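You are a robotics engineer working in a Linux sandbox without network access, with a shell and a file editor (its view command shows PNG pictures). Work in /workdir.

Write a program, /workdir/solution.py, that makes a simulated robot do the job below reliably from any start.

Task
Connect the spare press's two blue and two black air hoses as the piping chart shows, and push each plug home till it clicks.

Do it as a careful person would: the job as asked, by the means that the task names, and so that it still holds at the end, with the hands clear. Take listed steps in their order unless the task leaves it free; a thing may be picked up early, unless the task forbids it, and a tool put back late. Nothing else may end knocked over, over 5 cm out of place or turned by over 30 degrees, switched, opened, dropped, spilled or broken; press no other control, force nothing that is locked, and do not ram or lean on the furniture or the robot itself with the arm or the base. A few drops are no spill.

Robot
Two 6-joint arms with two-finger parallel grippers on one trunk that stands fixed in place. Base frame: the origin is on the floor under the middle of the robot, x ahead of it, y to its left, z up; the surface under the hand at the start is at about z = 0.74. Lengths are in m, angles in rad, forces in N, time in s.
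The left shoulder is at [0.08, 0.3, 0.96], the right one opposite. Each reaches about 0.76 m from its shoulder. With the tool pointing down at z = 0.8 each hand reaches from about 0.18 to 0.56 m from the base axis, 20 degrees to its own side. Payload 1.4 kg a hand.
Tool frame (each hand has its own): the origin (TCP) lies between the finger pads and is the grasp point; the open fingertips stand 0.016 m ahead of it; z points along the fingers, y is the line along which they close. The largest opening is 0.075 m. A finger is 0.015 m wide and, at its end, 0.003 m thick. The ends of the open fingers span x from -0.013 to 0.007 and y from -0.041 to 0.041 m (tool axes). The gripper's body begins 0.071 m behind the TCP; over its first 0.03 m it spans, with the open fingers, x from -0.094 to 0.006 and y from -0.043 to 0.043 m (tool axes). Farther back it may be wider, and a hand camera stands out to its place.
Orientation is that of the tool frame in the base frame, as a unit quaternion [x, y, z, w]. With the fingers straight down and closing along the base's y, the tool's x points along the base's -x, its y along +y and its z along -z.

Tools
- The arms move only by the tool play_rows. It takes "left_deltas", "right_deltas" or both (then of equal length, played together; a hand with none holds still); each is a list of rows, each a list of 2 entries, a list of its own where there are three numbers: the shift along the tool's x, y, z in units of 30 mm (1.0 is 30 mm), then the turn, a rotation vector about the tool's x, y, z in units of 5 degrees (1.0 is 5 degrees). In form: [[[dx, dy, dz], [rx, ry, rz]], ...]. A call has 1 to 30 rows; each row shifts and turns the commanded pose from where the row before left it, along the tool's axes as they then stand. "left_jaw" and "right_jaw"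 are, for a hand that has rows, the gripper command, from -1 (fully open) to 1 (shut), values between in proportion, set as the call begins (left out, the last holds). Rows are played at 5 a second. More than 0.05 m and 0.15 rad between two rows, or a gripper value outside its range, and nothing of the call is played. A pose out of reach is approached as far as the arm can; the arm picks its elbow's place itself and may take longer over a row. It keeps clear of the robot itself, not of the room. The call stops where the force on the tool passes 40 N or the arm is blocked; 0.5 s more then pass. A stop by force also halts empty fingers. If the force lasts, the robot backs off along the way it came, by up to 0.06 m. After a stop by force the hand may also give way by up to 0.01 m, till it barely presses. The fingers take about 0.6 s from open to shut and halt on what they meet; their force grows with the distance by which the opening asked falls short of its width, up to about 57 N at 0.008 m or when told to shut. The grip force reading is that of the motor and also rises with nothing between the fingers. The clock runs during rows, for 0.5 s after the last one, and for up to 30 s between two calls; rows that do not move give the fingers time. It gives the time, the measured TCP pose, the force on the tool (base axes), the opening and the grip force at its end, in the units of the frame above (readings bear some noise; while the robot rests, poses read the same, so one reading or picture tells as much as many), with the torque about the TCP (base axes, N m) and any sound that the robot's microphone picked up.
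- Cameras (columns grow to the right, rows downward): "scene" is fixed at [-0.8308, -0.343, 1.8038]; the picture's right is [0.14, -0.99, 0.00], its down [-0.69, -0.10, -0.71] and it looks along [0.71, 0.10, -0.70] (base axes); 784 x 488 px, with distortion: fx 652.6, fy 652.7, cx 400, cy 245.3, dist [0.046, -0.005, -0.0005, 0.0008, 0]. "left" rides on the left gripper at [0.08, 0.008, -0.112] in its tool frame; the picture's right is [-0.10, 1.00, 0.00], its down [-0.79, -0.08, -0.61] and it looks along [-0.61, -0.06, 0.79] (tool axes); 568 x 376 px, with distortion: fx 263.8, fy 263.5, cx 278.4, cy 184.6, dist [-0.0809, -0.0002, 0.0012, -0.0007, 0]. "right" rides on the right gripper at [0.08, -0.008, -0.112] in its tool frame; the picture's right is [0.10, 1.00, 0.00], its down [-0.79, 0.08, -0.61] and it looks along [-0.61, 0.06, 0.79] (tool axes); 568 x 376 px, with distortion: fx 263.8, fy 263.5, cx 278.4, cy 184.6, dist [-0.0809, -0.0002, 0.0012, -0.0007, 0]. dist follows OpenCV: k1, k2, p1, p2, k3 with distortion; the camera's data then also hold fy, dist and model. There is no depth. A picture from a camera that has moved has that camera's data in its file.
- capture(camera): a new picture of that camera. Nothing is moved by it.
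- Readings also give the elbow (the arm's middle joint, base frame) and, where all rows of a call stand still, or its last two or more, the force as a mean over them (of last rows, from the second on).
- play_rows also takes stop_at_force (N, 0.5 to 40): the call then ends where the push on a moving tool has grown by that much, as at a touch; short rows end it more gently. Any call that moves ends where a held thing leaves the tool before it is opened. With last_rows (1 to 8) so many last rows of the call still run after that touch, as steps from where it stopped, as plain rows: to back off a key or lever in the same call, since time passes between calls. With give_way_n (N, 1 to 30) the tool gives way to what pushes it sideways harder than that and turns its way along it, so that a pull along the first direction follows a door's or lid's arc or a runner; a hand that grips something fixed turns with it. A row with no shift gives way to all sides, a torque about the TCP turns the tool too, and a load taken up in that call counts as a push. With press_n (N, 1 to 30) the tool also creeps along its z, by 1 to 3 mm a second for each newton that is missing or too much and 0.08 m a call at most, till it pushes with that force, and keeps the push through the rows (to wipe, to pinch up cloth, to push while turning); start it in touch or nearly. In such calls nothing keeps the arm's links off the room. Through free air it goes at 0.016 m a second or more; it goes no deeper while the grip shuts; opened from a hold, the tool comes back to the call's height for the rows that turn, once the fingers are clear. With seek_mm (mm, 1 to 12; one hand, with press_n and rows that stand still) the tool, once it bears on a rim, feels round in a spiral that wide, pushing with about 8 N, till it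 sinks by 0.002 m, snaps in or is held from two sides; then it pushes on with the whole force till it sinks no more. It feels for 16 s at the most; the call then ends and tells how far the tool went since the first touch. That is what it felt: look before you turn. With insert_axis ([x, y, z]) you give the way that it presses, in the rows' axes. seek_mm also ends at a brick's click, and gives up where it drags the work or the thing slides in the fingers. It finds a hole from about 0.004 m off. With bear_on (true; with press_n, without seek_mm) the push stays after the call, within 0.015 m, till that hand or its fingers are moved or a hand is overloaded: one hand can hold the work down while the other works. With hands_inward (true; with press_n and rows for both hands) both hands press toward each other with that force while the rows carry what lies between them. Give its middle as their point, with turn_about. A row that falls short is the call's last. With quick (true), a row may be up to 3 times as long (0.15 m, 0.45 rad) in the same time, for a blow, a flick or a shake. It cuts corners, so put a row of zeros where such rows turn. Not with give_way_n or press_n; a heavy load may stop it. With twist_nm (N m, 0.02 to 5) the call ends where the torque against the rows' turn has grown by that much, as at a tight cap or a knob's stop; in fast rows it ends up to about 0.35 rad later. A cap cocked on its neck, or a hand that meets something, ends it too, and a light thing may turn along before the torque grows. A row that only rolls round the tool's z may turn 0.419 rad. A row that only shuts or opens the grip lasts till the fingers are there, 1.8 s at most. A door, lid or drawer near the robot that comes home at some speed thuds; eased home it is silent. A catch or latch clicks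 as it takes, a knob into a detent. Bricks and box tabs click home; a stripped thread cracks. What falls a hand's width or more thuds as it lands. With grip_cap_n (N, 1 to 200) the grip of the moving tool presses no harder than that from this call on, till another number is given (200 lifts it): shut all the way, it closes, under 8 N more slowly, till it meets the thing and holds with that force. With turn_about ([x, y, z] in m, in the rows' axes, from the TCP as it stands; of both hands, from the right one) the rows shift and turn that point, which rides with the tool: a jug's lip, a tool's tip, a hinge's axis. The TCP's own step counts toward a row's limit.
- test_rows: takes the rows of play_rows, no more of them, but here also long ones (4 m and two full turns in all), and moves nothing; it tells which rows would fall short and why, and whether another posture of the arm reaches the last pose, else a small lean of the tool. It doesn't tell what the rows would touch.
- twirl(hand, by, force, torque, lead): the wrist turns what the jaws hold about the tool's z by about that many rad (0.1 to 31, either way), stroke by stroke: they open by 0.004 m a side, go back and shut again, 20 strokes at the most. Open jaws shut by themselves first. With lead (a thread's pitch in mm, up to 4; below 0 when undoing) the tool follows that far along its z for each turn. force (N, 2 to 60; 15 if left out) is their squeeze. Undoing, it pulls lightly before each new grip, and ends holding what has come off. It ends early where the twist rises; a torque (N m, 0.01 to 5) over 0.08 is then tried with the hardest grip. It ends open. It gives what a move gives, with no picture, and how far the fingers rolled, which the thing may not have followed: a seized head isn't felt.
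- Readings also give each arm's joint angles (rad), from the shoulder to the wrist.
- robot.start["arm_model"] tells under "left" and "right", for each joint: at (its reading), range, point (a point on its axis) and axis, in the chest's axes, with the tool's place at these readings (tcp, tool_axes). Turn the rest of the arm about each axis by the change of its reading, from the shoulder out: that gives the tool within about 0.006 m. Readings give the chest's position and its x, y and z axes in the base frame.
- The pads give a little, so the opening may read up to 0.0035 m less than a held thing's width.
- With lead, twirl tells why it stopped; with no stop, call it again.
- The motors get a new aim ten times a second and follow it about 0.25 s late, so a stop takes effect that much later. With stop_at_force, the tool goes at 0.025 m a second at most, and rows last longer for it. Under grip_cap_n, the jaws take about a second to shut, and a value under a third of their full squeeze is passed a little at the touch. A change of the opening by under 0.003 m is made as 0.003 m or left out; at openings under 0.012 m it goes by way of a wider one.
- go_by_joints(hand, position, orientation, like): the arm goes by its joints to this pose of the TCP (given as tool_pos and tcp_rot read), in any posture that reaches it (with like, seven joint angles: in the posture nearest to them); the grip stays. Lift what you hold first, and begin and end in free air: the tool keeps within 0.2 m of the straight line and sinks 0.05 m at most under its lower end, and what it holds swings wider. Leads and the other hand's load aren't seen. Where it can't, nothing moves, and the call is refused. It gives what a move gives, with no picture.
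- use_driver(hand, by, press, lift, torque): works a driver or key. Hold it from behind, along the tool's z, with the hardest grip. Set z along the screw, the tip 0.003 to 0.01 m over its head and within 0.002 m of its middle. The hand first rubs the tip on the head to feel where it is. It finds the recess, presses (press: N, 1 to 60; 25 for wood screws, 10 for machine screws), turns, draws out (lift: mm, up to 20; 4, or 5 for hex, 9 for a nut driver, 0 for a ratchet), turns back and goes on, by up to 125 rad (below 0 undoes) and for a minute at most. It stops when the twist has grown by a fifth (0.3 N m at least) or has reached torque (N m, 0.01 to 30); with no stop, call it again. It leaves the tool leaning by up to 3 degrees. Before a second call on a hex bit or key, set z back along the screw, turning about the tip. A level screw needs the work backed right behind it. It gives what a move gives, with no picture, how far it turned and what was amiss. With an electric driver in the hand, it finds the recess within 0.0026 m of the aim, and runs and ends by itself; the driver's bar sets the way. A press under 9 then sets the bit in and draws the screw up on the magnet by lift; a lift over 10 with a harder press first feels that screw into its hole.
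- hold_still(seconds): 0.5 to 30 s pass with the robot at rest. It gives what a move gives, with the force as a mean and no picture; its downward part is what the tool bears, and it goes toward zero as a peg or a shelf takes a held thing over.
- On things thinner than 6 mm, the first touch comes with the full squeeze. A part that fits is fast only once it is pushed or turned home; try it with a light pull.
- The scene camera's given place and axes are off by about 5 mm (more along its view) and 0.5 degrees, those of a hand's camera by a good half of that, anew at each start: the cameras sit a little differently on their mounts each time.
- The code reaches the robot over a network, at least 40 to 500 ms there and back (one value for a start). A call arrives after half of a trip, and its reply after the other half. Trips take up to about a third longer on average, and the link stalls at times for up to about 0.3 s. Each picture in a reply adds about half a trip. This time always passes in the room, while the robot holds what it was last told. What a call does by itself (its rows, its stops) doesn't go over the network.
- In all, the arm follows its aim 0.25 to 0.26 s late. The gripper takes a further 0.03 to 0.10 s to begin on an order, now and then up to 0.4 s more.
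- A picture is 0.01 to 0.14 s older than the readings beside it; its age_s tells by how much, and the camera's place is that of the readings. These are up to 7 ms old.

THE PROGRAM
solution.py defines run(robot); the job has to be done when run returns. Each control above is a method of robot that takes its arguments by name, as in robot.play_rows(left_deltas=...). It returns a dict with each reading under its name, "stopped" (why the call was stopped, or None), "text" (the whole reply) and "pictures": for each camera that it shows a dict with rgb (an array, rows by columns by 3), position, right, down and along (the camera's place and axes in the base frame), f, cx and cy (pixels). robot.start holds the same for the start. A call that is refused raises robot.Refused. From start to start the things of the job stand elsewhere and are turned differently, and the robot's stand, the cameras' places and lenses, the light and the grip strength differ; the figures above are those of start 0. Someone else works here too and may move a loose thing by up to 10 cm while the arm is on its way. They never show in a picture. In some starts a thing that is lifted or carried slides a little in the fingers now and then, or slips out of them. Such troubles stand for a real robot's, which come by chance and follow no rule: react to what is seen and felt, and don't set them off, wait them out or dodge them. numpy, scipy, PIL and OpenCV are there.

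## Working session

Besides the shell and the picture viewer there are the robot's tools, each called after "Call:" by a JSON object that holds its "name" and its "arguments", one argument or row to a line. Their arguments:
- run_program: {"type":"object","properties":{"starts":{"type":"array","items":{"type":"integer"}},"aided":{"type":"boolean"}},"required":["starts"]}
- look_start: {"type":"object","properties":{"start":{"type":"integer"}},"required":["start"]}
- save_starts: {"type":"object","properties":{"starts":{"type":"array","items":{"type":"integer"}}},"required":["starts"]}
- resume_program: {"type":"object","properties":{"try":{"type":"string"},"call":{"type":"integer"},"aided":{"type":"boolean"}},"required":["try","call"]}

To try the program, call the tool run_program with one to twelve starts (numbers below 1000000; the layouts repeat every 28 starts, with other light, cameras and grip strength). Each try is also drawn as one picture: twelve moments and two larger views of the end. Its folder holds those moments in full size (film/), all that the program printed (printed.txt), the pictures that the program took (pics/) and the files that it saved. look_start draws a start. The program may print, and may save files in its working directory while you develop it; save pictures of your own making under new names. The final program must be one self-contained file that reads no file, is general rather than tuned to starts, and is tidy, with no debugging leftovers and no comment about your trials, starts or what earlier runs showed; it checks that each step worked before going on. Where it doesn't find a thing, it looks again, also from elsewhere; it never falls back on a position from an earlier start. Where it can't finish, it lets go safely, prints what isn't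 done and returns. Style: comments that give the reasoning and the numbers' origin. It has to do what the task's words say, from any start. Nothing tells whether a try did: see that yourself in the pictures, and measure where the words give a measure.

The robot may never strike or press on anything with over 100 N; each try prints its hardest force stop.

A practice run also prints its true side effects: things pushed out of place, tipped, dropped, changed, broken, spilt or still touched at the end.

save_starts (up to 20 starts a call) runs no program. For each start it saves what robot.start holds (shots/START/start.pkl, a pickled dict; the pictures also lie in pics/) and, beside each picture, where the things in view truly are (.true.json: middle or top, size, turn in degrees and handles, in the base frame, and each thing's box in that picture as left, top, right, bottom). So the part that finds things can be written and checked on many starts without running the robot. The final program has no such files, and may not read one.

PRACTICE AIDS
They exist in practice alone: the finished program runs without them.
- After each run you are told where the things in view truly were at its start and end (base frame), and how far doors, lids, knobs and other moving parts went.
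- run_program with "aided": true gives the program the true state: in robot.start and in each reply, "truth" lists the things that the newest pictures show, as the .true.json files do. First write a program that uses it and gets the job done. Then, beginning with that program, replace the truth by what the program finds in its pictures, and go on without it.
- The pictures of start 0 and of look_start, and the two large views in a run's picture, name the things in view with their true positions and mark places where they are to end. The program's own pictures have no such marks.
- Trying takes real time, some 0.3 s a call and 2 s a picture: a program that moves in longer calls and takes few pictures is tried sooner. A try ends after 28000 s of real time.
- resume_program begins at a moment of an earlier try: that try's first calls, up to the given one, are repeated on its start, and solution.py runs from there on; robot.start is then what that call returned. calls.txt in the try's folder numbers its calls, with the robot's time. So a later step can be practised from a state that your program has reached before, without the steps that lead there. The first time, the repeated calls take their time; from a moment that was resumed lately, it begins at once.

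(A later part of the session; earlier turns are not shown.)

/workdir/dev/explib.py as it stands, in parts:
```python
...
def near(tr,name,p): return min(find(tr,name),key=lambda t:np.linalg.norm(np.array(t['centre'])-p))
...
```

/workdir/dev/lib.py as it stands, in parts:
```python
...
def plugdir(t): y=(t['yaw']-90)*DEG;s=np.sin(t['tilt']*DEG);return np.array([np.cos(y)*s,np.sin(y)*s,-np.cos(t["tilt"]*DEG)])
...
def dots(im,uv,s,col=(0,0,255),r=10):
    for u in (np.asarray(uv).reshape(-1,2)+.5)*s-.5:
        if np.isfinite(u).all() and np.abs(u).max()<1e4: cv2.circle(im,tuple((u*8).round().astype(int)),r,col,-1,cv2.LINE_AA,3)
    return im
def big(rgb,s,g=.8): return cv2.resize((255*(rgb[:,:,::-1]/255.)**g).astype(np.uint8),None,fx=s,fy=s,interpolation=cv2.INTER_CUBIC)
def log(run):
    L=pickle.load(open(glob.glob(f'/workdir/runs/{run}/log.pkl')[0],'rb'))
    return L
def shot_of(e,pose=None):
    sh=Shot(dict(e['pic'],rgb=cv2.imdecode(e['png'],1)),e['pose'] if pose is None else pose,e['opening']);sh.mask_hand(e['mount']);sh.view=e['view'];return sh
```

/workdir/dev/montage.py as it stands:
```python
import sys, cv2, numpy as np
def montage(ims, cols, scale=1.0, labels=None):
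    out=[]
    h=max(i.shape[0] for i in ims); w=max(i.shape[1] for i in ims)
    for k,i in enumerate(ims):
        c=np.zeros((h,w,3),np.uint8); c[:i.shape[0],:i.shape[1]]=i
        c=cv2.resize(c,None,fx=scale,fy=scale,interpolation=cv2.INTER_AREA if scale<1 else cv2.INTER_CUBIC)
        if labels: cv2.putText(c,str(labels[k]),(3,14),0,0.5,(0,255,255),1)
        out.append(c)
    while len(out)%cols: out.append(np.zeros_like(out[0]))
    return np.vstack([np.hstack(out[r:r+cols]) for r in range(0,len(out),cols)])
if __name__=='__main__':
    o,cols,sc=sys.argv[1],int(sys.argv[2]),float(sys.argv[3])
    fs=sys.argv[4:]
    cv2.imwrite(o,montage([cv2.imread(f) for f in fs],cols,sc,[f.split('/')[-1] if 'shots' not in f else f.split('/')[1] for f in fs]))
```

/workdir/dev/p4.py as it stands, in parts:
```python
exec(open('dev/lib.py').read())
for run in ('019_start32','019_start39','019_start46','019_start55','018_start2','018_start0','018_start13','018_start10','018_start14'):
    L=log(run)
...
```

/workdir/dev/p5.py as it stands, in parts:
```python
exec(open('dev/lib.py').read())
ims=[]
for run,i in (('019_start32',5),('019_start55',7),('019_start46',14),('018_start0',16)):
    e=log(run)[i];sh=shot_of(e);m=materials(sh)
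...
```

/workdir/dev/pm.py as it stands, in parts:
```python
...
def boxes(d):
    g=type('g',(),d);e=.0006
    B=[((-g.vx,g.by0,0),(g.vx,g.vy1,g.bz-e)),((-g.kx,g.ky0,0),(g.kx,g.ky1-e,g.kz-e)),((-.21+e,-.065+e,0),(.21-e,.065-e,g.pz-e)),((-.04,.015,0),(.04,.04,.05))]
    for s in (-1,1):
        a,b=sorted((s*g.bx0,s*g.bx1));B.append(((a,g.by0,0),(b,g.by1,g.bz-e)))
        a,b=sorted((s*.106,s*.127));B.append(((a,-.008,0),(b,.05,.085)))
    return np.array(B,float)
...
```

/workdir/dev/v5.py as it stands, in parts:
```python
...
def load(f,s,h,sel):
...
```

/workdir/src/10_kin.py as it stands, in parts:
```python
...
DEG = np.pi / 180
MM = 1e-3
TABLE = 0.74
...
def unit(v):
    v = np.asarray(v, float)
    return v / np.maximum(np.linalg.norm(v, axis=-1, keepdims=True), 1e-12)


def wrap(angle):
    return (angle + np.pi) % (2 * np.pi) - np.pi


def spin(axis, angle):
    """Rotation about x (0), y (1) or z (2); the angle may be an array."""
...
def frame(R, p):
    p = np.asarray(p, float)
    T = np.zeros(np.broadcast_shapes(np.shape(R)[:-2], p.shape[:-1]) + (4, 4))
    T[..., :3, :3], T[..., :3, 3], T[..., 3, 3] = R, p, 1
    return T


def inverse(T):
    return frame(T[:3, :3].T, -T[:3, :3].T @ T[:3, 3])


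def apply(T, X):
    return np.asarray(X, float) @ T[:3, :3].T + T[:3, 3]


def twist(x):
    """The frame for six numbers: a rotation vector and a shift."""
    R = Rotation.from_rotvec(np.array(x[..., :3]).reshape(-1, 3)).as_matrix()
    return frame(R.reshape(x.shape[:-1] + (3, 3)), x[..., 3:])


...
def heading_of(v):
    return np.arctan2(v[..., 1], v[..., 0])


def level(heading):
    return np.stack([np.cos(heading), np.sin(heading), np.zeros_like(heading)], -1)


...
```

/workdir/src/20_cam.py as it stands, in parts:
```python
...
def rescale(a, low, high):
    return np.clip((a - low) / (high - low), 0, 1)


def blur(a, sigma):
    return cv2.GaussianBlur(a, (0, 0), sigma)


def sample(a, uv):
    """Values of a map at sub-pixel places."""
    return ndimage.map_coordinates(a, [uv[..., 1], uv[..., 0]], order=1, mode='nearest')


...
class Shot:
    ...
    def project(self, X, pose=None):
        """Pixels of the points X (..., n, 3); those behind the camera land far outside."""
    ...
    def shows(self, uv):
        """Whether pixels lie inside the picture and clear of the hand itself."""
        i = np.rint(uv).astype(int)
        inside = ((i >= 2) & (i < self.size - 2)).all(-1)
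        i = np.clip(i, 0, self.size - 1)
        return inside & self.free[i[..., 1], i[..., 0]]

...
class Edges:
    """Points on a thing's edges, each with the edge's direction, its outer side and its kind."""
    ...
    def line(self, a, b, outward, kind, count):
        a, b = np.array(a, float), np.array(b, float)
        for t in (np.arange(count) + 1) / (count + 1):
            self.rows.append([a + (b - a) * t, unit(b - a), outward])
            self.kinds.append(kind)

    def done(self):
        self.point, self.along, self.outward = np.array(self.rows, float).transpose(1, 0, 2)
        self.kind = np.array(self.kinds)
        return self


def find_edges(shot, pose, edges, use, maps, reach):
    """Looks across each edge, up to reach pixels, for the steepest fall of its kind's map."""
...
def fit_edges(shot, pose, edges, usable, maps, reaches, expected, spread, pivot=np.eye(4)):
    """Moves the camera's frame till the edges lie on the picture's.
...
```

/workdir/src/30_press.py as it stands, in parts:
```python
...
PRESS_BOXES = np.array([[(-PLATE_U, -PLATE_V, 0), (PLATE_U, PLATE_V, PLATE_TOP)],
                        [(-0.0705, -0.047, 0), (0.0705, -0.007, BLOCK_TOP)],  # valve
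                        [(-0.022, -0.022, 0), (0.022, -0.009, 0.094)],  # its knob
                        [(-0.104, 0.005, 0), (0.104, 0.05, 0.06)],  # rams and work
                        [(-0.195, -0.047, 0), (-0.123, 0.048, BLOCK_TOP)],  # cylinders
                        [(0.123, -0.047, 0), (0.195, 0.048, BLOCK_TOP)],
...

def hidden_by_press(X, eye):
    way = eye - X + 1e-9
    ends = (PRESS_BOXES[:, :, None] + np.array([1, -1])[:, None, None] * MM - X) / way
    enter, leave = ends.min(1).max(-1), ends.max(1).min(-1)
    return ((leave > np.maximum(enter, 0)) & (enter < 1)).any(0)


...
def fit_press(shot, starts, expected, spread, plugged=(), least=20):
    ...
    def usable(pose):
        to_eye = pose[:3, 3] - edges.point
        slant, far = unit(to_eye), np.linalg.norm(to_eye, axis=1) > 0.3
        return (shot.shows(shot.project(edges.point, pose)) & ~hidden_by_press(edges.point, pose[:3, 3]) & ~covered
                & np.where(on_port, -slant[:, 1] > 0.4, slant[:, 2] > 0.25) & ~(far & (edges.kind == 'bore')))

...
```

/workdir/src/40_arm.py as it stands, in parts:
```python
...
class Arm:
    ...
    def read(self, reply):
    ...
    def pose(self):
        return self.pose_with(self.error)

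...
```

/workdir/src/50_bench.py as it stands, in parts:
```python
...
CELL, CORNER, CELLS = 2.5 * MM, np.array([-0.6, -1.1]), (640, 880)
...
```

View /tmp/a.png

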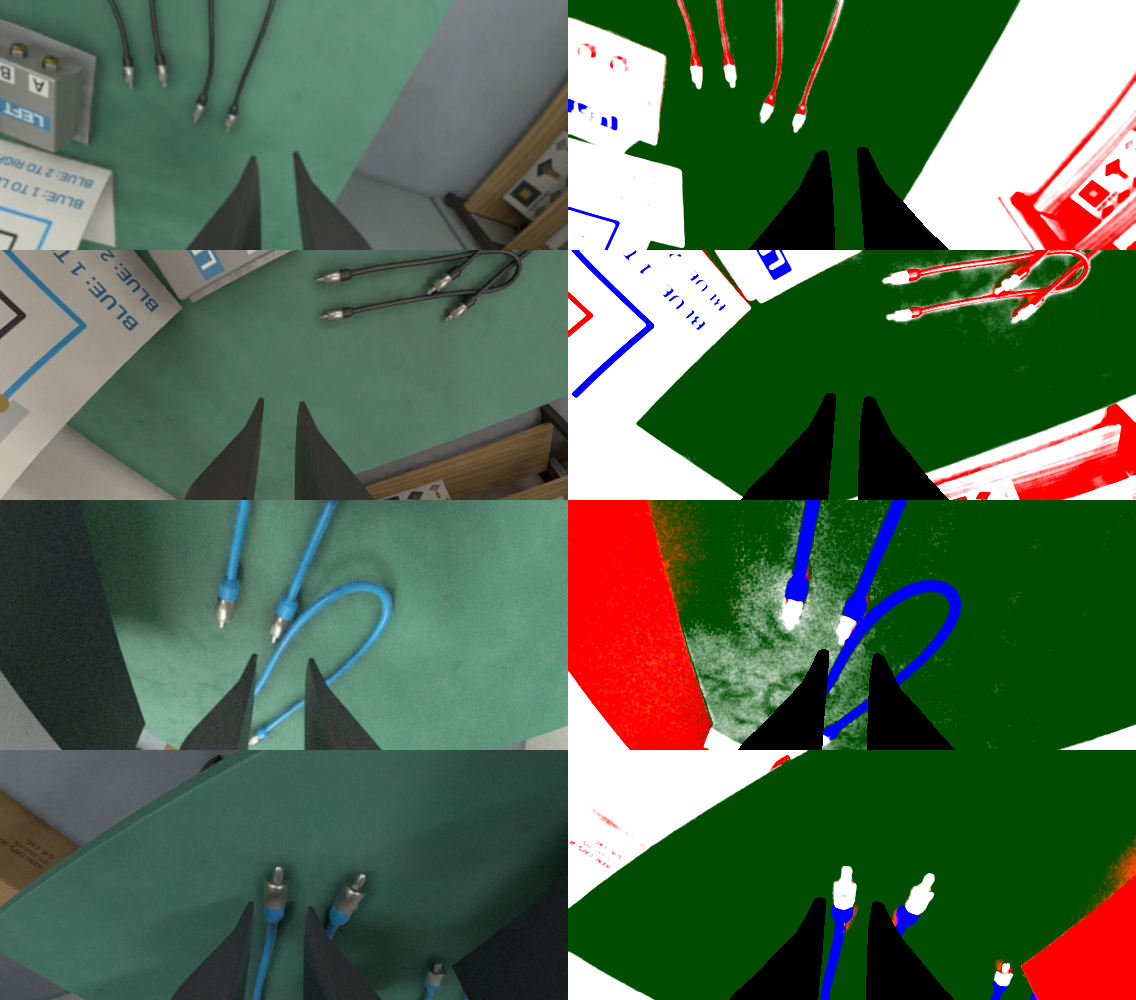

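```bash
cd /workdir; cat > src/35_plug.py <<'E'


# ---------------------------------------------------------------- plugs and hoses
# A plug's frame: x runs to its nose, z up, and the origin is the middle of its 40 mm.

LYING_Z = TABLE + 0.007
COLOURS = ('blue', 'black')


def materials(shot):
    """For each pixel, how much it looks like the table, blue, black or bare metal.

    Colours are taken relative to the grey gripper and in logarithms, which holds in shadows too. The
    table has green about 0.46 over red (less in its sheen), and a blue hose has blue 0.3 over green.
    """
    logs = np.log(blur(shot.rgb, 0.6) + 4)
    logs -= np.median(logs[cv2.erode((~shot.free).astype(np.uint8), np.ones((15, 15))) > 0], axis=0)
    r, g, b = logs.transpose(2, 0, 1)
    plain = cv2.erode(((g - r > 0.2) & (g - b > 0.03) & shot.free).astype(np.float32), np.ones((3, 3)))

    def on_table(a, usual):
        return (blur(a * plain, 8) + 1e-3 * usual) / (blur(plain, 8) + 1e-3)

    grey, bluish = 1 - rescale((g - r) / on_table(g - r, 0.46), 0.4, 0.8), rescale(b - g, -0.04, 0.16)
    light = g - on_table(g, 0.85)
    return {'table': (1 - grey) * (1 - bluish), 'blue': bluish * (1 - grey),
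            'black': (1 - rescale(light, -0.6, -0.2)) * np.maximum(grey, 0.5) * (1 - bluish * (1 - grey)),
            'metal': grey * rescale(light, -0.7, -0.3),
            'blue edge': 0.5 * (b - r), 'black edge': -0.5 * light, 'metal edge': r - g}


def patch(xs, ys):
    return np.array([(x, y, 0) for x in xs for y in ys]) * MM


# Where a plug's parts show in a cut through its axis, and how much each counts.
PARTS = (('metal', patch((-2, 1.5, 5, 8), (-3.5, 0, 3.5)), 2.0),
         ('metal', patch((13, 16), (0,)), 0.5),
         ('colour', patch((-16, -13, -10), (-3.5, 0, 3.5)), 2.0),
         ('colour', patch((-21, -25, -29, -33), (0,)), 1.0),
         ('table', patch((-14, -7, 0, 7), (-10, 10)), 1.0),
         ('table', patch((-25, -31), (-7.5, 7.5)), 0.5),
         ('table', np.vstack([patch((17, 21), (-6.5, 6.5)), patch((26,), (-3, 3))]), 0.7))


def plug_score(shot, maps, colour, frames):
    """How much a plug at each frame is like the picture, from 0 to 1. Hidden places count as half."""
    total, poses = 0, np.linalg.inv(frames) @ shot.pose
    # From low down, the top of the collar shows where a cut through the axis would be ahead of it.
    lift = unit(poses[:, None, :3, 3] * [0, 1, 1]) * 4 * MM
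    for part, points, weight in PARTS:
        uv = shot.project(points + lift * (part != 'table') * (abs(points[:, :1] + 0.003) < 0.014), poses)
        total = total + weight * np.where(shot.shows(uv), sample(maps[colour if part == 'colour' else part], uv), 0.4).mean(1)
    return total / sum(weight for _, _, weight in PARTS)


def spot_plugs(shot, maps, places, least=0.62):
    """The plugs that lie at any of the places (a grid): colour, frame and score of each."""
    uv = shot.project(places.reshape(-1, 3)).reshape(*places.shape[:2], 2)
    seen = shot.shows(uv)
    ground = {name: (sample(maps[name], uv) * seen).astype(np.float32) for name in ('table', 'metal', *COLOURS)}
    metal = blur(ground['metal'], 1.2)
    likely = (metal > 0.35) & (blur(ground['table'], 5) > 0.35) & (metal >= cv2.dilate(metal, np.ones((3, 3))) - 0.1)
    found = []
    for colour in COLOURS:
        here = places[likely & (cv2.dilate(blur(ground[colour], 1.2), np.ones((13, 13))) > 0.4)]
        if not len(here):
            continue
        headings = np.arange(0, 360, 15)[:, None] * DEG
        frames = frame(spin(2, headings), here - 3 * MM * level(headings)).reshape(-1, 4, 4)
        scores = plug_score(shot, maps, colour, frames)
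        while scores.max() > least - 0.1:
            best = frames[scores.argmax()]
            scores[np.linalg.norm(frames[:, :3, 3] - best[:3, 3], axis=1) < 0.009] = 0
            for step in (2, 1, 1, 0.5):
                moves = np.array([(0, 0, 4 * DEG * a, x * MM, y * MM, 0) for a in (0, -1, 1) for x in (0, -1, 1) for y in (0, -1, 1)])
                tried = best @ twist(moves * step)
                fits = plug_score(shot, maps, colour, tried)
                best = tried[fits.argmax()]
            found.append((colour, best, fits.max()))
    kept = []
    for colour, place, score in sorted(found, key=lambda plug: -plug[2]):
        if score > least and all(np.linalg.norm(place[:3, 3] - other[:3, 3]) > 0.0115 for _, other, _ in kept):
            kept.append((colour, place, score))
    return kept
E
cat > dev/p6.py <<'E'
exec(open('dev/lib.py').read())
def grid(sh):
    c=sh.pose[:3,3]+.15*unit(sh.pose[:3,2]*[1,1,0])
    x,y=np.meshgrid(np.arange(-.33,.33,CELL),np.arange(-.33,.33,CELL),indexing='ij')
    return np.stack([x+c[0],y+c[1],np.full_like(x,LYING_Z)],-1)
TP=[];FP=[];MISS=[];ims=[];t0=time.time();n=0
for run in ('019_start32','019_start39','019_start46','019_start55','018_start2','018_start0','018_start13','018_start10','018_start14'):
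    for i,e in enumerate(log(run)):
        if not e['truth']: continue
        sh=shot_of(e);m=materials(sh);P=spot_plugs(sh,m,grid(sh),.5);n+=1
        T=[t for t in e['truth'] if 'plug' in t['name']];used=set()
        def crop(c,txt,F=None):
            u=sh.project(c[None])[0];im=big(cv2.getRectSubPix(sh.rgb,(70,70),tuple(u.astype(float))),2)
            if F is not None: dots(im,sh.project(apply(F,[(0,0,0),(.02,0,0)]))-u+34.5,2)
            cv2.putText(im,txt,(2,12),0,.4,(0,255,255),1);return im
        for col,F,s in P:
            d=[np.linalg.norm(F[:2,3]-t['centre'][:2])+.02*(1-F[:3,0]@plugdir(t))+(col not in t['name']) for t in T]
            dist=np.linalg.norm(F[:3,3]-sh.pose[:3,3])
            if d and min(d)<(.025 if run[2]=='8' else .014):
                k=np.argmin(d);used.add(k);TP.append((s,dist,np.arccos(F[:3,0]@unit(plugdir(T[k])*[1,1,0]))/DEG,np.linalg.norm(F[:2,3]-T[k]['centre'][:2])*1e3,run[2]=='9',crop(F[:3,3],'%.2f %.2f %s'%(s,dist,col[2]),F)))
            else: FP.append((s,dist,crop(F[:3,3],'%.2f %.2f %s'%(s,dist,col[2]),F)))
        for k,t in enumerate(T):
            c=np.array(t['centre']);dist=np.linalg.norm(c-sh.pose[:3,3])
            if k not in used and dist<.45 and sh.shows(sh.project(c+np.outer([-.03,0,.025],plugdir(t)))).all(): MISS.append(crop(c,'%.2f'%dist))
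print((time.time()-t0)/n,len(TP),len(FP),len(MISS))
print('TP',np.percentile([t[0] for t in TP],[1,5,10,25,50,90]),'ang',np.percentile([t[2] for t in TP],[50,90,99]),'pos',np.percentile([t[3] for t in TP if t[4]],[50,90,99]))
FP.sort(key=lambda f:-f[0]);TP.sort(key=lambda f:f[0]);print('FP',np.array([f[0] for f in FP])[[0,3,10,20]])
cv2.imwrite('/tmp/a.png',montage([f[2] for f in FP[:16]]+[f[-1] for f in TP[:16]]+MISS[:16],8))
E
python3 dev/p6.py
```

```text
0.12212732450558188 506 1230 18
TP [0.5668 0.6506 0.6937 0.8249 0.9406 0.9998] ang [nan nan nan] pos [ 6.0554 11.2689 13.0774]
FP [1.     0.9925 0.9243 0.8601]/workdir/dev/p6.py:20: RuntimeWarning: invalid value encountered in arccos
  k=np.argmin(d);used.add(k);TP.append((s,dist,np.arccos(F[:3,0]@unit(plugdir(T[k])*[1,1,0]))/DEG,np.linalg.norm(F[:2,3]-T[k]['centre'][:2])*1e3,run[2]=='9',crop(F[:3,3],'%.2f %.2f %s'%(s,dist,col[2]),F)))
```

View /tmp/a.png

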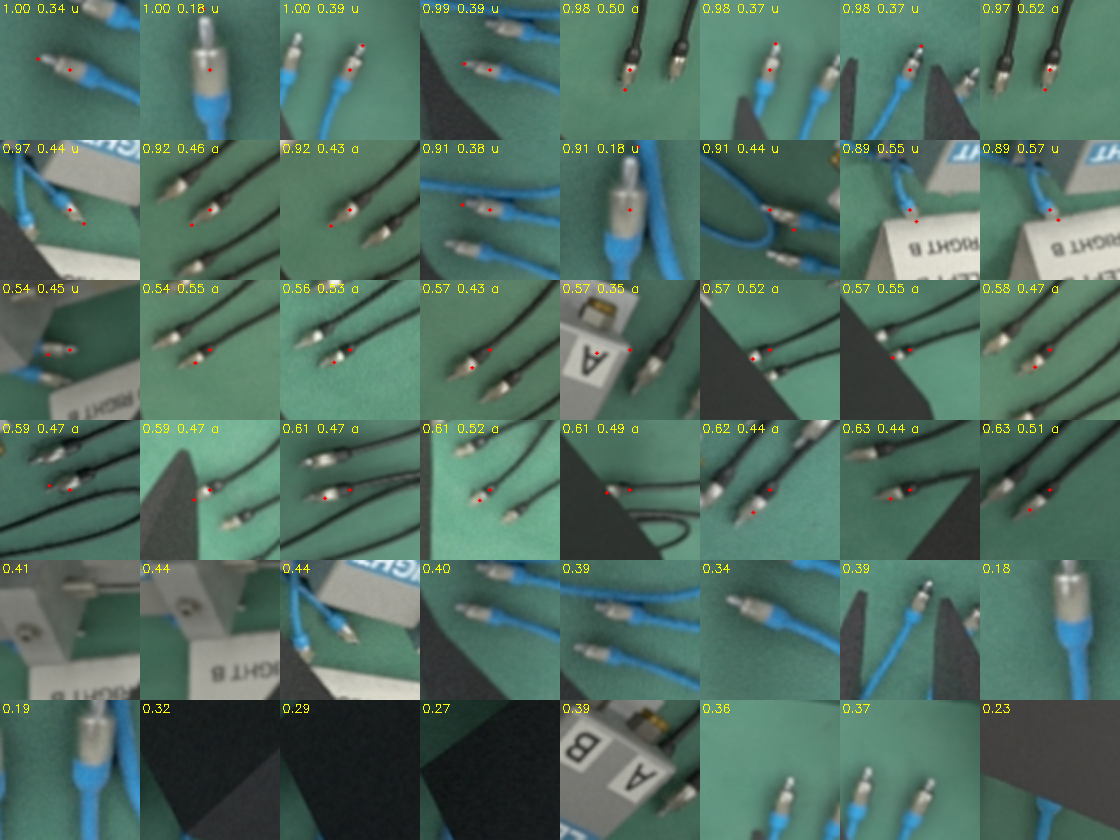

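```bash
cd /workdir; sed -i 's/(.025 if run\[2\]==.8. else .014)/.033/; s/np.arccos(F\[:3,0\]@unit(plugdir(T\[k\])\*\[1,1,0\]))/np.arccos(min(1,F[:3,0]@unit(plugdir(T[k])*[1,1,0])))/' dev/p6.py
sed -i 's/used.add(k);/used.add(k);ERR.append((run,i,e["hand"],round(e["tool"][2,3],2),s,(F[:3,3]-T[k]["centre"])*1e3,apply(inverse(F),T[k]["centre"])*1e3));/; s/^TP=\[\];/ERR=[];TP=[];/' dev/p6.py
cat >> dev/p6.py <<'E'
import itertools
for k,g in itertools.groupby([e for e in ERR if e[0][2]=='9' and e[4]>.8],key=lambda e:e[:4]):
    g=list(g);print(k[0][4:],k[1],k[2][0],k[3],len(g),np.mean([e[5][:2] for e in g],0).round(0),end=' | ')
print(np.median([e[6] for e in ERR if e[0][2]=='9'],0))
E
python3 dev/p6.py
```

```text
0.11993831884665568 616 1120 9
TP [0.5569 0.6129 0.6502 0.7281 0.9127 0.9993] ang [ 6.  16.  59.4] pos [ 8.228  20.8143 30.1597]
FP [0.9672 0.886  0.8486 0.8429]
start32 0 l 0.98 4 [-3. -5.] | start32 2 l 0.91 3 [ 1. -4.] | start32 3 l 0.95 2 [ 3. -6.] | start32 4 l 0.92 2 [ 5. -7.] | start32 5 l 0.96 4 [-2. -0.] | start32 7 l 0.96 4 [-1. -4.] | start32 8 l 0.96 4 [-0. -8.] | start32 13 l 0.81 4 [-3. -0.] | start32 14 l 0.81 4 [-2. -1.] | start39 1 l 0.95 4 [-4.  6.] | start39 2 l 0.92 4 [-1.  8.] | start39 3 l 0.95 4 [-3. -1.] | start39 6 l 0.95 2 [-5.  8.] | start39 7 l 0.96 4 [-5.  9.] | start39 8 l 0.96 4 [-5.  4.] | start39 9 l 0.96 4 [-14.   4.] | start39 10 l 0.96 3 [-8.  4.] | start39 11 l 0.96 3 [-12.   1.] | start39 12 r 0.96 1 [-17. -17.] | start39 13 l 0.81 2 [-10.   5.] | start39 14 l 0.81 2 [-14.   3.] | start39 15 l 0.81 4 [-5.  4.] | start39 16 l 0.81 2 [-3.  5.] | start46 0 l 0.99 3 [3. 2.] | start46 1 r 0.95 4 [5. 1.] | start46 2 r 0.92 2 [8. 2.] | start46 4 r 0.92 1 [ 8. 10.] | start46 5 r 0.96 3 [-6.  9.] | start46 6 r 0.95 4 [-2.  8.] | start46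 7 r 0.96 3 [-3.  9.] | start46 9 r 0.96 4 [-3.  4.] | start46 11 r 0.96 1 [-0.  6.] | start46 12 r 0.95 2 [-3.  6.] | start46 13 r 0.81 2 [-6.  8.] | start46 14 r 0.81 3 [-6.  4.] | start46 15 r 0.82 4 [3. 5.] | start55 1 r 0.98 1 [ 6. -1.] | start55 2 r 0.95 4 [-3.  3.] | start55 3 r 0.92 4 [-0. -0.] | start55 4 r 0.95 1 [-3.  1.] | start55 5 r 0.92 2 [-1.  4.] | start55 6 r 0.96 3 [-3.  0.] | start55 7 r 0.95 4 [-2.  0.] | start55 8 r 0.96 3 [-2. -2.] | start55 10 r 0.96 3 [-3. -4.] | start55 11 r 0.96 1 [-1. -5.] | start55 12 r 0.96 2 [-3. -5.] | start55 13 r 0.96 3 [-3. -4.] | start55 14 r 0.81 2 [-8. -3.] | start55 15 r 0.81 2 [-5. -2.] | start55 16 r 0.81 4 [-3. -1.] | start55 17 r 0.82 2 [-0. -2.] | [ 1.7513 -2.3513  0.    ]
```

View /tmp/a.png

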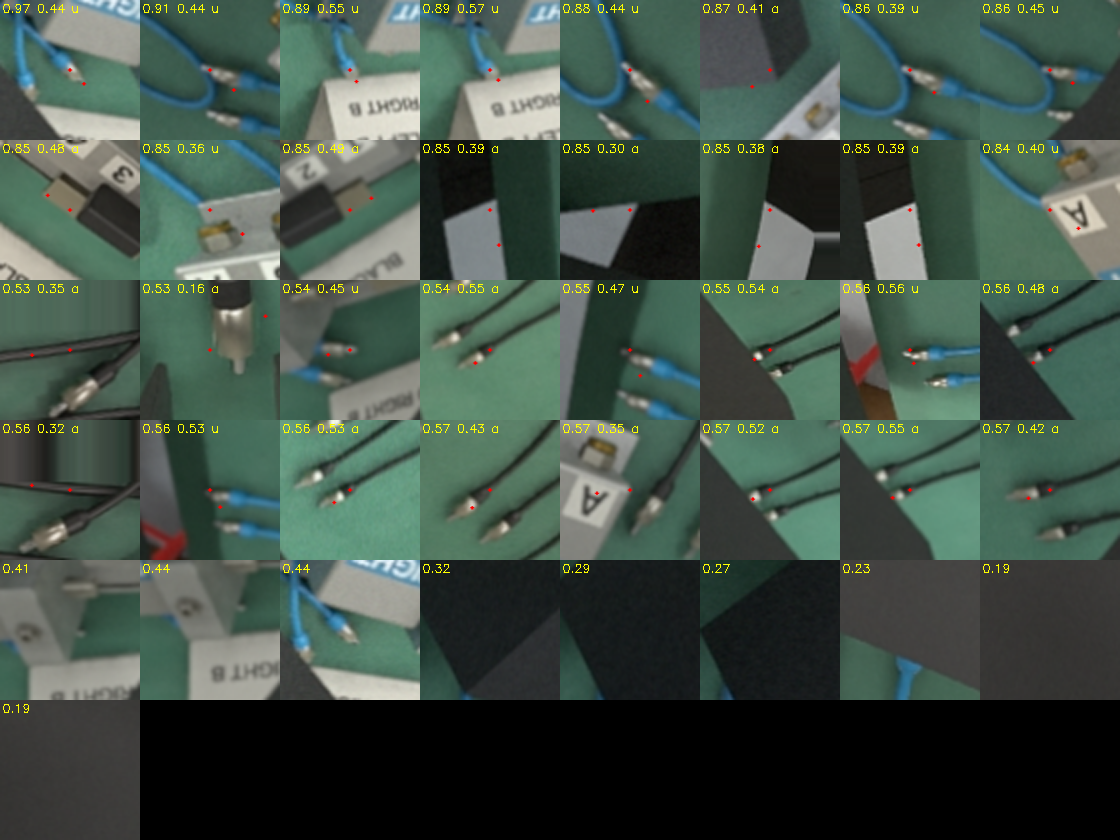

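```bash
cd /workdir; python3 - <<'E'
s=open('src/35_plug.py').read()
a=s.index('# Where a plug');b=s.index('def spot_plugs')
s=s[:a]+'''# Where a plug's parts show in a cut through its axis (mm), and how much each counts.
PARTS = [('metal', patch((-2, 1.5, 5, 8), (-3.5, 0, 3.5)), 2.0),
         ('metal', patch((13, 16), (0,)), 0.5),
         ('colour', patch((-16, -13, -10), (-3.5, 0, 3.5)), 2.0),
         ('colour', patch((-21, -25, -29, -33), (0,)), 1.0),
         ('clear', patch((26, 31), (-2, 2)), 0.5)]
PARTS += [('clear', np.vstack([patch((-14, -7, 0, 7), (10 * s,)), patch((-25, -31, 17, 21), (7.5 * s,))]), 1.2) for s in (-1, 1)]


def plug_score(shot, maps, colour, frames):
    """How much a plug at each frame is like the picture, from 0 to 1; a missing part spoils it."""
    total, poses = 0, np.linalg.inv(frames) @ shot.pose
    # Seen at a slant, the skin of the thick parts shows beyond the cut.
    skin = unit(poses[:, None, :3, 3] * [0, 1, 1]) * 4 * MM
    for part, points, weight in PARTS:
        uv = shot.project(points + skin * (len(points) > 8), poses)
        values = np.where(shot.shows(uv), sample(maps[colour if part == 'colour' else part], uv), 0.5)
        total = total + weight * np.log(0.05 + 0.95 * values.mean(1))
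    return np.exp(total / sum(weight for _, _, weight in PARTS))


'''+s[b:]
s=s.replace('''    return {'table': (1 - grey) * (1 - bluish), 'blue': bluish * (1 - grey),
            'black': (1 - rescale(light, -0.6, -0.2)) * np.maximum(grey, 0.5) * (1 - bluish * (1 - grey)),
''','''    table, blue = (1 - grey) * (1 - bluish), (1 - grey) * bluish
    black = (1 - rescale(light, -0.6, -0.2)) * np.maximum(grey, 0.5) * (1 - blue)
    # Another hose may lie beside a plug, but not far from open table.
    clear = np.maximum(table, 0.6 * np.maximum(blue, black) * rescale(blur(table, 8), 0.35, 0.55))
    return {'table': table, 'blue': blue, 'black': black, 'clear': clear,
''')
s=s.replace("np.linalg.norm(place[:3, 3] - other[:3, 3]) > 0.0115","np.linalg.norm(apply(place, BODY) - apply(other, BODY)) > 0.0115")
s=s.replace("COLOURS = (","BODY = np.array([3 * MM, 0, 0])\nCOLOURS = (")
open('src/35_plug.py','w').write(s)
s=open('src/30_press.py').read()
s=s.replace('''def hidden_by_press(X, eye):
    way = eye - X + 1e-9
    ends = (PRESS_BOXES[:, :, None] + np.array([1, -1])[:, None, None] * MM - X) / way''','''def hidden_by(boxes, X, eye, margin):
    way = eye - X + 1e-9
    ends = (boxes[:, :, None] + np.array([-1, 1])[:, None, None] * margin - X) / way''').replace("hidden_by_press(edges.point, pose[:3, 3])","hidden_by(PRESS_BOXES, edges.point, pose[:3, 3], -MM)")
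open('src/30_press.py','w').write(s)
s=open('dev/p6.py').read()
s=s.replace("n+=1\n","""n+=1
        if e['place'] is None: continue
        PT=inverse(frame(spin(2,e['place'][2]),(*e['place'][:2],TABLE)))
        P=[p for p in P if not hidden_by(PRESS_BOXES,apply(PT@p[1],[BODY]),apply(PT,sh.pose[:3,3]),.002)[0]]
""",1)
s=s[:s.index('import itertools')]
open('dev/p6.py','w').write(s)
E
python3 dev/p6.py
```

```text
0.11189872710431209 589 592 10
TP [0.5731 0.6233 0.6574 0.7342 0.9281 0.9996] ang [ 6.   16.   32.12] pos [ 7.8847 20.1367 28.0638]
FP [0.964  0.8163 0.7606 0.735 ]
```

View /tmp/a.png

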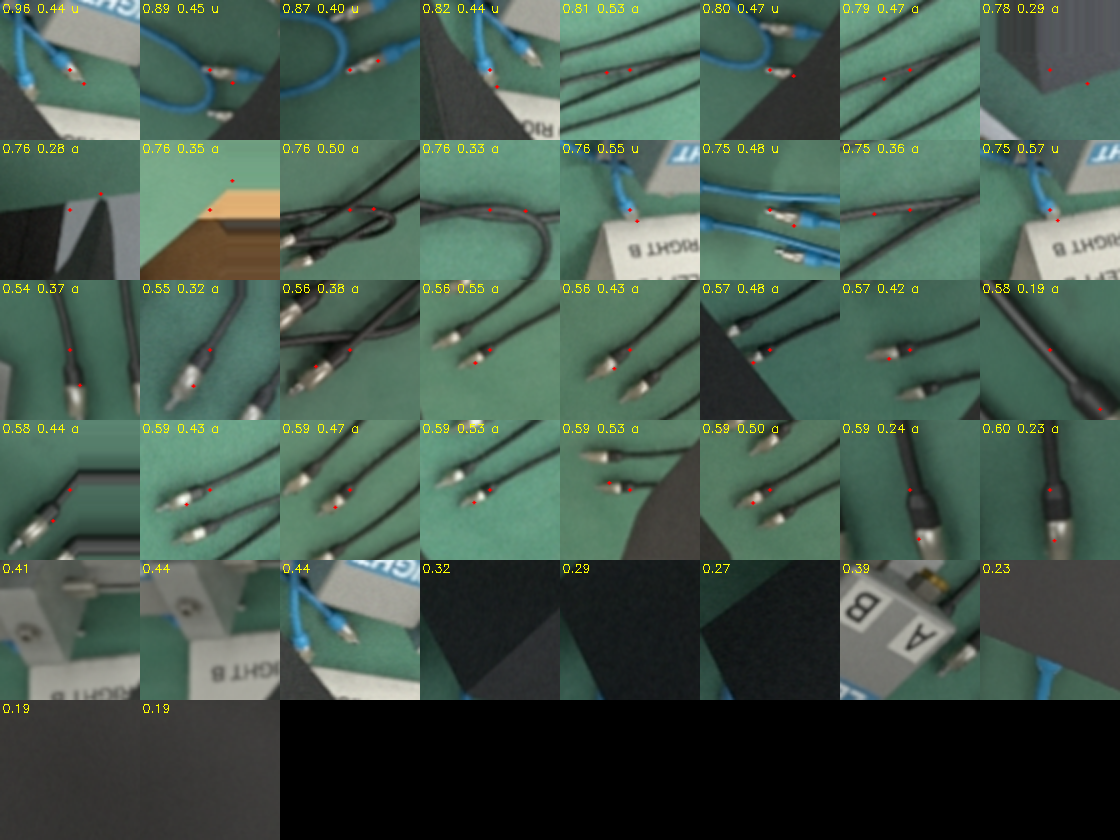

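```bash
cd /workdir; python3 - <<'E'
s=open('src/35_plug.py').read()
s=s.replace("'metal': grey * rescale(light, -0.7, -0.3)","'metal': grey * rescale(light, -0.55, -0.1)")
s=s.replace("scores[np.linalg.norm(frames[:, :3, 3] - best[:3, 3], axis=1) < 0.009] = 0","scores[(np.linalg.norm(frames[:, :3, 3] - best[:3, 3], axis=1) < 0.01) & (frames[:, :3, 0] @ best[:3, 0] > 0.3)] = 0")
s=s.replace('''        if score > least and all(np.linalg.norm(apply(place, BODY) - apply(other, BODY)) > 0.0115 for _, other, _ in kept):''','''        spine = patch((-14, -5, 3), (0,))
        if score > least and all(np.linalg.norm(apply(place, spine)[:, None] - apply(other, spine), axis=2).min() > 0.009
                                 for _, other, _ in kept):''')
s=s.replace("BODY = np.array([3 * MM, 0, 0])\n","")
open('src/35_plug.py','w').write(s)
s=open('dev/p6.py').read()
s=s.replace("[BODY]","[(0,0,0)]")
open('dev/p6.py','w').write(s)
E
python3 dev/p6.py
```

```text
0.10421056825606549 444 277 11
TP [0.57   0.7332 0.8131 0.8854 0.9606 0.9992] ang [ 5.   14.   39.55] pos [ 6.3295 11.8617 25.1499]
FP [0.964  0.8574 0.774  0.7202]
```

View /tmp/a.png

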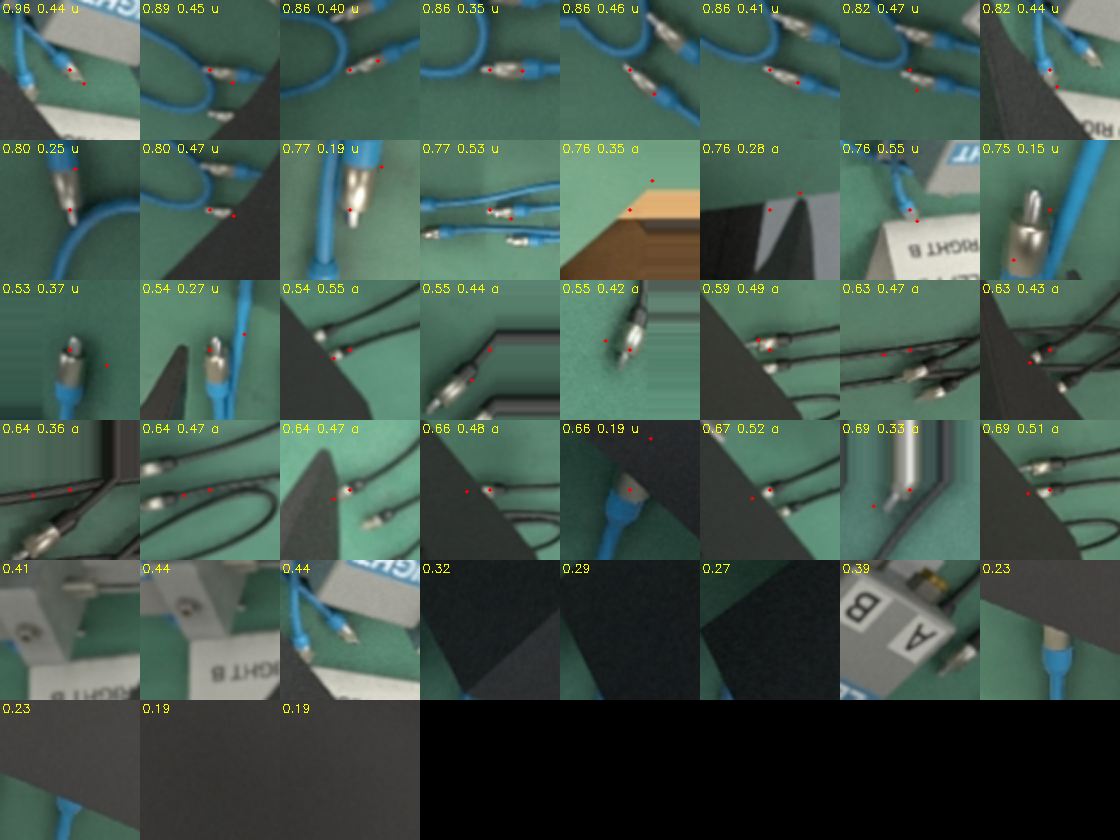

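```bash
cd /workdir; sed -i 's/spine = patch((-14, -5, 3), (0,))/spine = patch((-14, -6, 2, 10), (0,))/; s/least=0.62/least=0.76/' src/35_plug.py
cat >> src/35_plug.py <<'E'


SHAPE = dict(hose=3.25, cone=-20, collar=-16, ring=-8, front=10, tip=20, R=6.2, nose=2.2)


def plug_edges(eye, colour):
    """The outline of a plug as seen from the eye, and the line between its collar and its metal."""
    S = {k: v * MM for k, v in SHAPE.items()}
    edges, top = Edges(), unit(eye * [0, 1, 1])
    side, x = np.cross(top, (1, 0, 0)), np.array([1.0, 0, 0])
    for s in (side, -side):
        edges.line(S['collar'] * x + S['R'] * s, S['ring'] * x + S['R'] * s, s, f'{colour} edge', 5)
        edges.line((S['cone'] - 0.005) * x + S['hose'] * s, (S['cone'] - 0.001) * x + S['hose'] * s, s, f'{colour} edge', 2)
        edges.line(S['ring'] * x + S['R'] * s, S['front'] * x + S['R'] * s, s, 'metal edge', 6)
        edges.line((S['tip'] - 0.004) * x + S['nose'] * s, S['tip'] * x + S['nose'] * s, s, 'metal edge', 3)
    for angle in np.linspace(-0.8, 0.8, 7):
        out = np.cos(angle) * top + np.sin(angle) * side
        point, along = S['ring'] * x + S['R'] * out, np.cross(out, x) * MM
        edges.line(point - along, point + along, x, f'{colour} edge', 1)
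    # The tip is round.
    ahead = unit(np.cross(side, eye - S['tip'] * x))
    ahead *= np.sign(ahead[0])
    for angle in (-0.5, -0.17, 0.17, 0.5):
        out = np.cos(angle) * ahead + np.sin(angle) * side
        point, along = (S['tip'] - S['nose']) * x + S['nose'] * out, np.cross(out, eye) * MM
        edges.line(point - along, point + along, out, 'metal edge', 1)
    return edges.done()


def fit_plug(shot, maps, colour, camera, guess, spread, reaches=(4, 3, 2, 1.5)):
    """The plug's frame from its outline, and the share of the outline that was found."""
    pose = expected = inverse(guess) @ camera
    for reach in reaches:
        edges = plug_edges(pose[:3, 3], colour)
        pose, _, use, hit = fit_edges(shot, pose, edges, lambda pose: shot.shows(shot.project(edges.point, pose)), maps,
                                      (reach,), expected, np.diag(np.square(spread)), inverse(expected))
    return camera @ inverse(pose), hit.sum() / max(use.sum(), 1)
E
cat > dev/p7.py <<'E'
exec(open('dev/lib.py').read())
def grid(sh):
    c=sh.pose[:3,3]+.15*unit(sh.pose[:3,2]*[1,1,0])
    x,y=np.meshgrid(np.arange(-.23,.23,CELL),np.arange(-.23,.23,CELL),indexing='ij')
    return np.stack([x+c[0],y+c[1],np.full_like(x,LYING_Z)],-1)
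D=[]
for run in ('019_start32','019_start39','019_start46','019_start55','018_start2','018_start0','018_start13','018_start10','018_start14'):
    for i,e in enumerate(log(run)):
        if not e['truth'] or e['tool'][2,3]>.83: continue
        sh=shot_of(e);m=materials(sh)
        T=[t for t in e['truth'] if 'plug' in t['name']]
        for col,F,s in spot_plugs(sh,m,grid(sh)):
            d=[np.linalg.norm(F[:2,3]-t['centre'][:2])+.02*(1-F[:3,0]@plugdir(t))+(col not in t['name']) for t in T]
            dist=np.linalg.norm(F[:3,3]-sh.pose[:3,3])
            if min(d)<.03 and dist<.22 and s>.85: D.append((run,i,col,F,T[np.argmin(d)],dist))
pickle.dump(D,open('/tmp/near.pkl','wb'));print(len(D))
E
python3 dev/p7.py
cat > dev/p8.py <<'E'
exec(open('dev/lib.py').read())
D=pickle.load(open('/tmp/near.pkl','rb'));D.sort(key=lambda d:d[5]);LL={};ims=[];out=[]
for run,i,col,F,t,dist in D:
    e=LL.setdefault(run,log(run))[i] if run not in LL else LL[run][i]
    sh=shot_of(e);m=materials(sh)
    G,h=fit_plug(sh,m,col,sh.pose,F,[1e-4,6*DEG,10*DEG,5*MM,5*MM,2*MM])
    eye=apply(inverse(G),sh.pose[:3,3]);slant=np.arcsin(unit(eye)[0])/DEG
    out.append((slant,np.arcsin(G[2,0])/DEG,t['tilt']-90,wrap(heading_of(G[:3,0])-heading_of(plugdir(t)))/DEG,h,(G[2,3]-LYING_Z)*1e3,col=='blue'))
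    u=sh.project(G[None,:3,3])[0];im=big(cv2.getRectSubPix(sh.rgb,(60,76),tuple(u.astype(float))),3)
    dots(im,sh.project(apply(G,plug_edges(eye,col).point))-u+[29.5,37.5],3,r=7)
    cv2.putText(im,'%d: %.1f/%d'%(slant,out[-1][1],out[-1][2]),(2,12),0,.4,(0,255,255),1);ims.append(im)
o=np.array(out);print(o[np.argsort(o[:,0])].round(1)[::3])
cv2.imwrite('/tmp/a.png',montage(ims[:36:2],6))
E
python3 dev/p8.py
```

```text
89
[[-54.5  -1.5  -1.   -0.3   0.8   1.3   1. ]
 [-41.7  -5.   -2.   -3.4   0.7  -0.7   1. ]
 [-39.2   1.6   1.    0.3   0.6  -2.    0. ]
 [-37.9   1.1   1.    0.4   0.7  -2.7   0. ]
 [-37.    4.2   5.    2.5   0.7   0.4   0. ]
 [-35.7  -5.1  -2.   -2.1   0.7  -0.2   1. ]
 [-34.7   0.5   1.    2.3   0.7  -1.8   0. ]
 [-33.8   1.4   1.    2.2   0.7  -3.2   0. ]
 [-33.5  -1.7  -1.  -13.9   0.8   0.3   1. ]
 [-33.   -0.8   0.    1.5   0.7  -0.4   1. ]
 [-32.9   0.9   1.    0.3   0.6  -0.5   0. ]
 [-32.2   6.1   6.    6.3   0.7  -1.4   1. ]
 [-31.9  -2.3   0.    0.1   0.6  -2.2   0. ]
 [-31.3   0.8   3.    2.2   0.8  -1.    1. ]
 [-31.2   3.5   5.    2.3   0.8  -1.    0. ]
 [-30.7  -0.4   0.    3.7   0.5  -2.2   0. ]
 [-30.4   3.1   5.    2.2   0.7  -0.1   1. ]
 [-30.4   0.3   2.    2.6   0.7  -2.5   0. ]
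 [-29.6   0.7   1.    3.1   0.7  -1.5   0. ]
 [-28.6   2.3   1.    0.1   0.8  -1.7   0. ]
 [-27.9   1.1   1.    0.1   0.6  -1.2   0. ]
 [-27.3   3.    1.    1.2   0.8  -2.8   0. ]
 [-26.6   5.3   5.    2.9   0.6  -2.    0. ]
 [-25.7   4.4   5.    2.8   0.7  -1.5   0. ]
 [-24.6   7.2   5.    2.    0.7  -1.7   0. ]
 [-23.4   3.2   1.    0.9   0.7  -2.5   0. ]
 [ 39.6   9.1   1.    1.6   0.6  -0.3   1. ]
 [ 40.6  10.8  -3.    0.    0.7  -0.2   1. ]
 [ 43.6  16.    6.    8.3   0.6  -1.2   1. ]
 [ 45.2   8.7  -3.    2.3   0.6  -1.8   1. ]]
```

View /tmp/a.png

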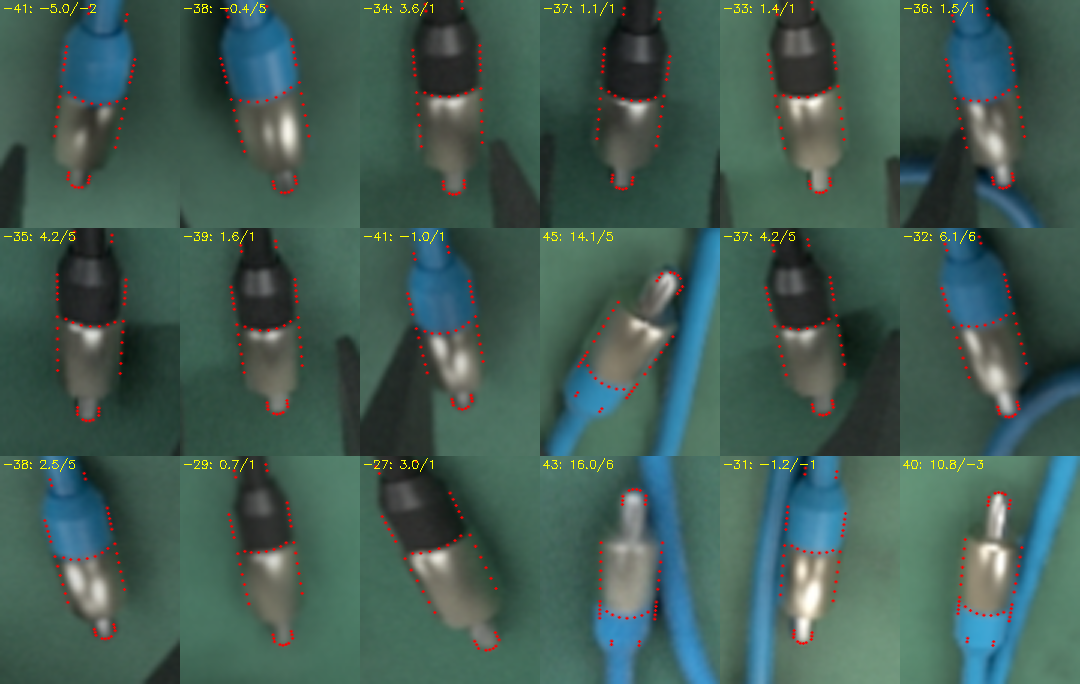

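```bash
cd /workdir; python3 - <<'E'
s=open('src/35_plug.py').read()
s=s.replace("'blue edge': 0.5 * (b - r), 'black edge': -0.5 * light,","'blue edge': 0.5 * np.exp(light) * (np.exp(b - g) - np.exp(r - g)), 'black edge': -0.6 * np.minimum(np.exp(light), 1.1),")
s=s.replace("cone=-20","cone=-23").replace("collar=-16","collar=-16.5")
open('src/35_plug.py','w').write(s)
E
cat > dev/p8.py <<'E'
exec(open('dev/lib.py').read())
D=pickle.load(open('/tmp/near.pkl','rb'));D.sort(key=lambda d:d[5]);LL={};ims=[];out=[];res=[]
for run,i,col,F,t,dist in D:
    e=LL.setdefault(run,log(run))[i] if run not in LL else LL[run][i]
    sh=shot_of(e);m=materials(sh)
    G,h=fit_plug(sh,m,col,sh.pose,F,[1e-4,6*DEG,10*DEG,5*MM,5*MM,.5*MM])
    eye=apply(inverse(G),sh.pose[:3,3]);slant=np.arcsin(unit(eye)[0])/DEG
    if slant>0: continue
    out.append((slant,np.arcsin(G[2,0])/DEG-(t['tilt']-90),wrap(heading_of(G[:3,0])-heading_of(plugdir(t)))/DEG,h,(G[2,3]-LYING_Z)*1e3,col=='blue',run[2]=='9'))
    E=plug_edges(eye,col);P=inverse(G)@sh.pose
    f,n,st=find_edges(sh,P,E,np.ones(len(E.point),bool),m,2.5)
    res.append(np.c_[((f-sh.project(E.point,P))*n).sum(1)*dist/.264,st])
o=np.array(out);res=np.array(res)
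for b in (0,1):
    k=o[:,5]==b;print('blue' if b else 'black',k.sum(),np.median(o[k],0).round(2),o[k].std(0).round(2),'019:',np.median(o[k&(o[:,6]>0)],0).round(2))
    r=np.median(res[k],0);r=np.vstack([(r[:16]+r[16:32])/2,r[32:]]);print(r[:,0].round(1));print(r[:,1].round(2))
E
python3 dev/p8.py
```

```text
black 51 [-31.2   -0.53   1.97   0.67  -0.16   0.     0.  ] [5.3  2.89 1.82 0.09 0.31 0.   0.46] 019: [-30.1   -0.77   2.64   0.67  -0.14   0.     1.  ]
[-0.5 -0.5 -0.5 -0.5 -0.5 -0.5 -0.4 -0.5 -0.3 -0.3 -0.3 -0.3 -0.4  0.2 -0.  -0.2  0.3  0.1 -0.1 -0.1 -0.   0.2  0.5  0.  -0.   0.1  0.1]
[0.1  0.1  0.1  0.1  0.1  0.11 0.11 0.1  0.12 0.12 0.12 0.12 0.11 0.14 0.14 0.12 0.11 0.2  0.24 0.24 0.22 0.19 0.14 0.13 0.14 0.14 0.14]
blue 27 [-33.05  -0.67   1.13   0.77  -0.26   1.     0.  ] [6.32 3.48 5.84 0.11 0.34 0.   0.48] 019: [-31.98  -0.33   1.64   0.79  -0.23   1.     1.  ]
[-0.3 -0.3 -0.3 -0.3 -0.2 -0.3 -0.3  1.2 -0.2 -0.4 -0.5 -0.6 -0.6  0.  -0.1 -0.3 -0.   0.   0.   0.1  0.2  0.2  0.1 -0.   0.   0.2  0.1]
[0.15 0.17 0.17 0.17 0.18 0.17 0.17 0.01 0.1  0.12 0.11 0.1  0.1  0.12 0.13 0.12 0.2  0.22 0.23 0.23 0.24 0.23 0.21 0.11 0.11 0.12 0.11]
```

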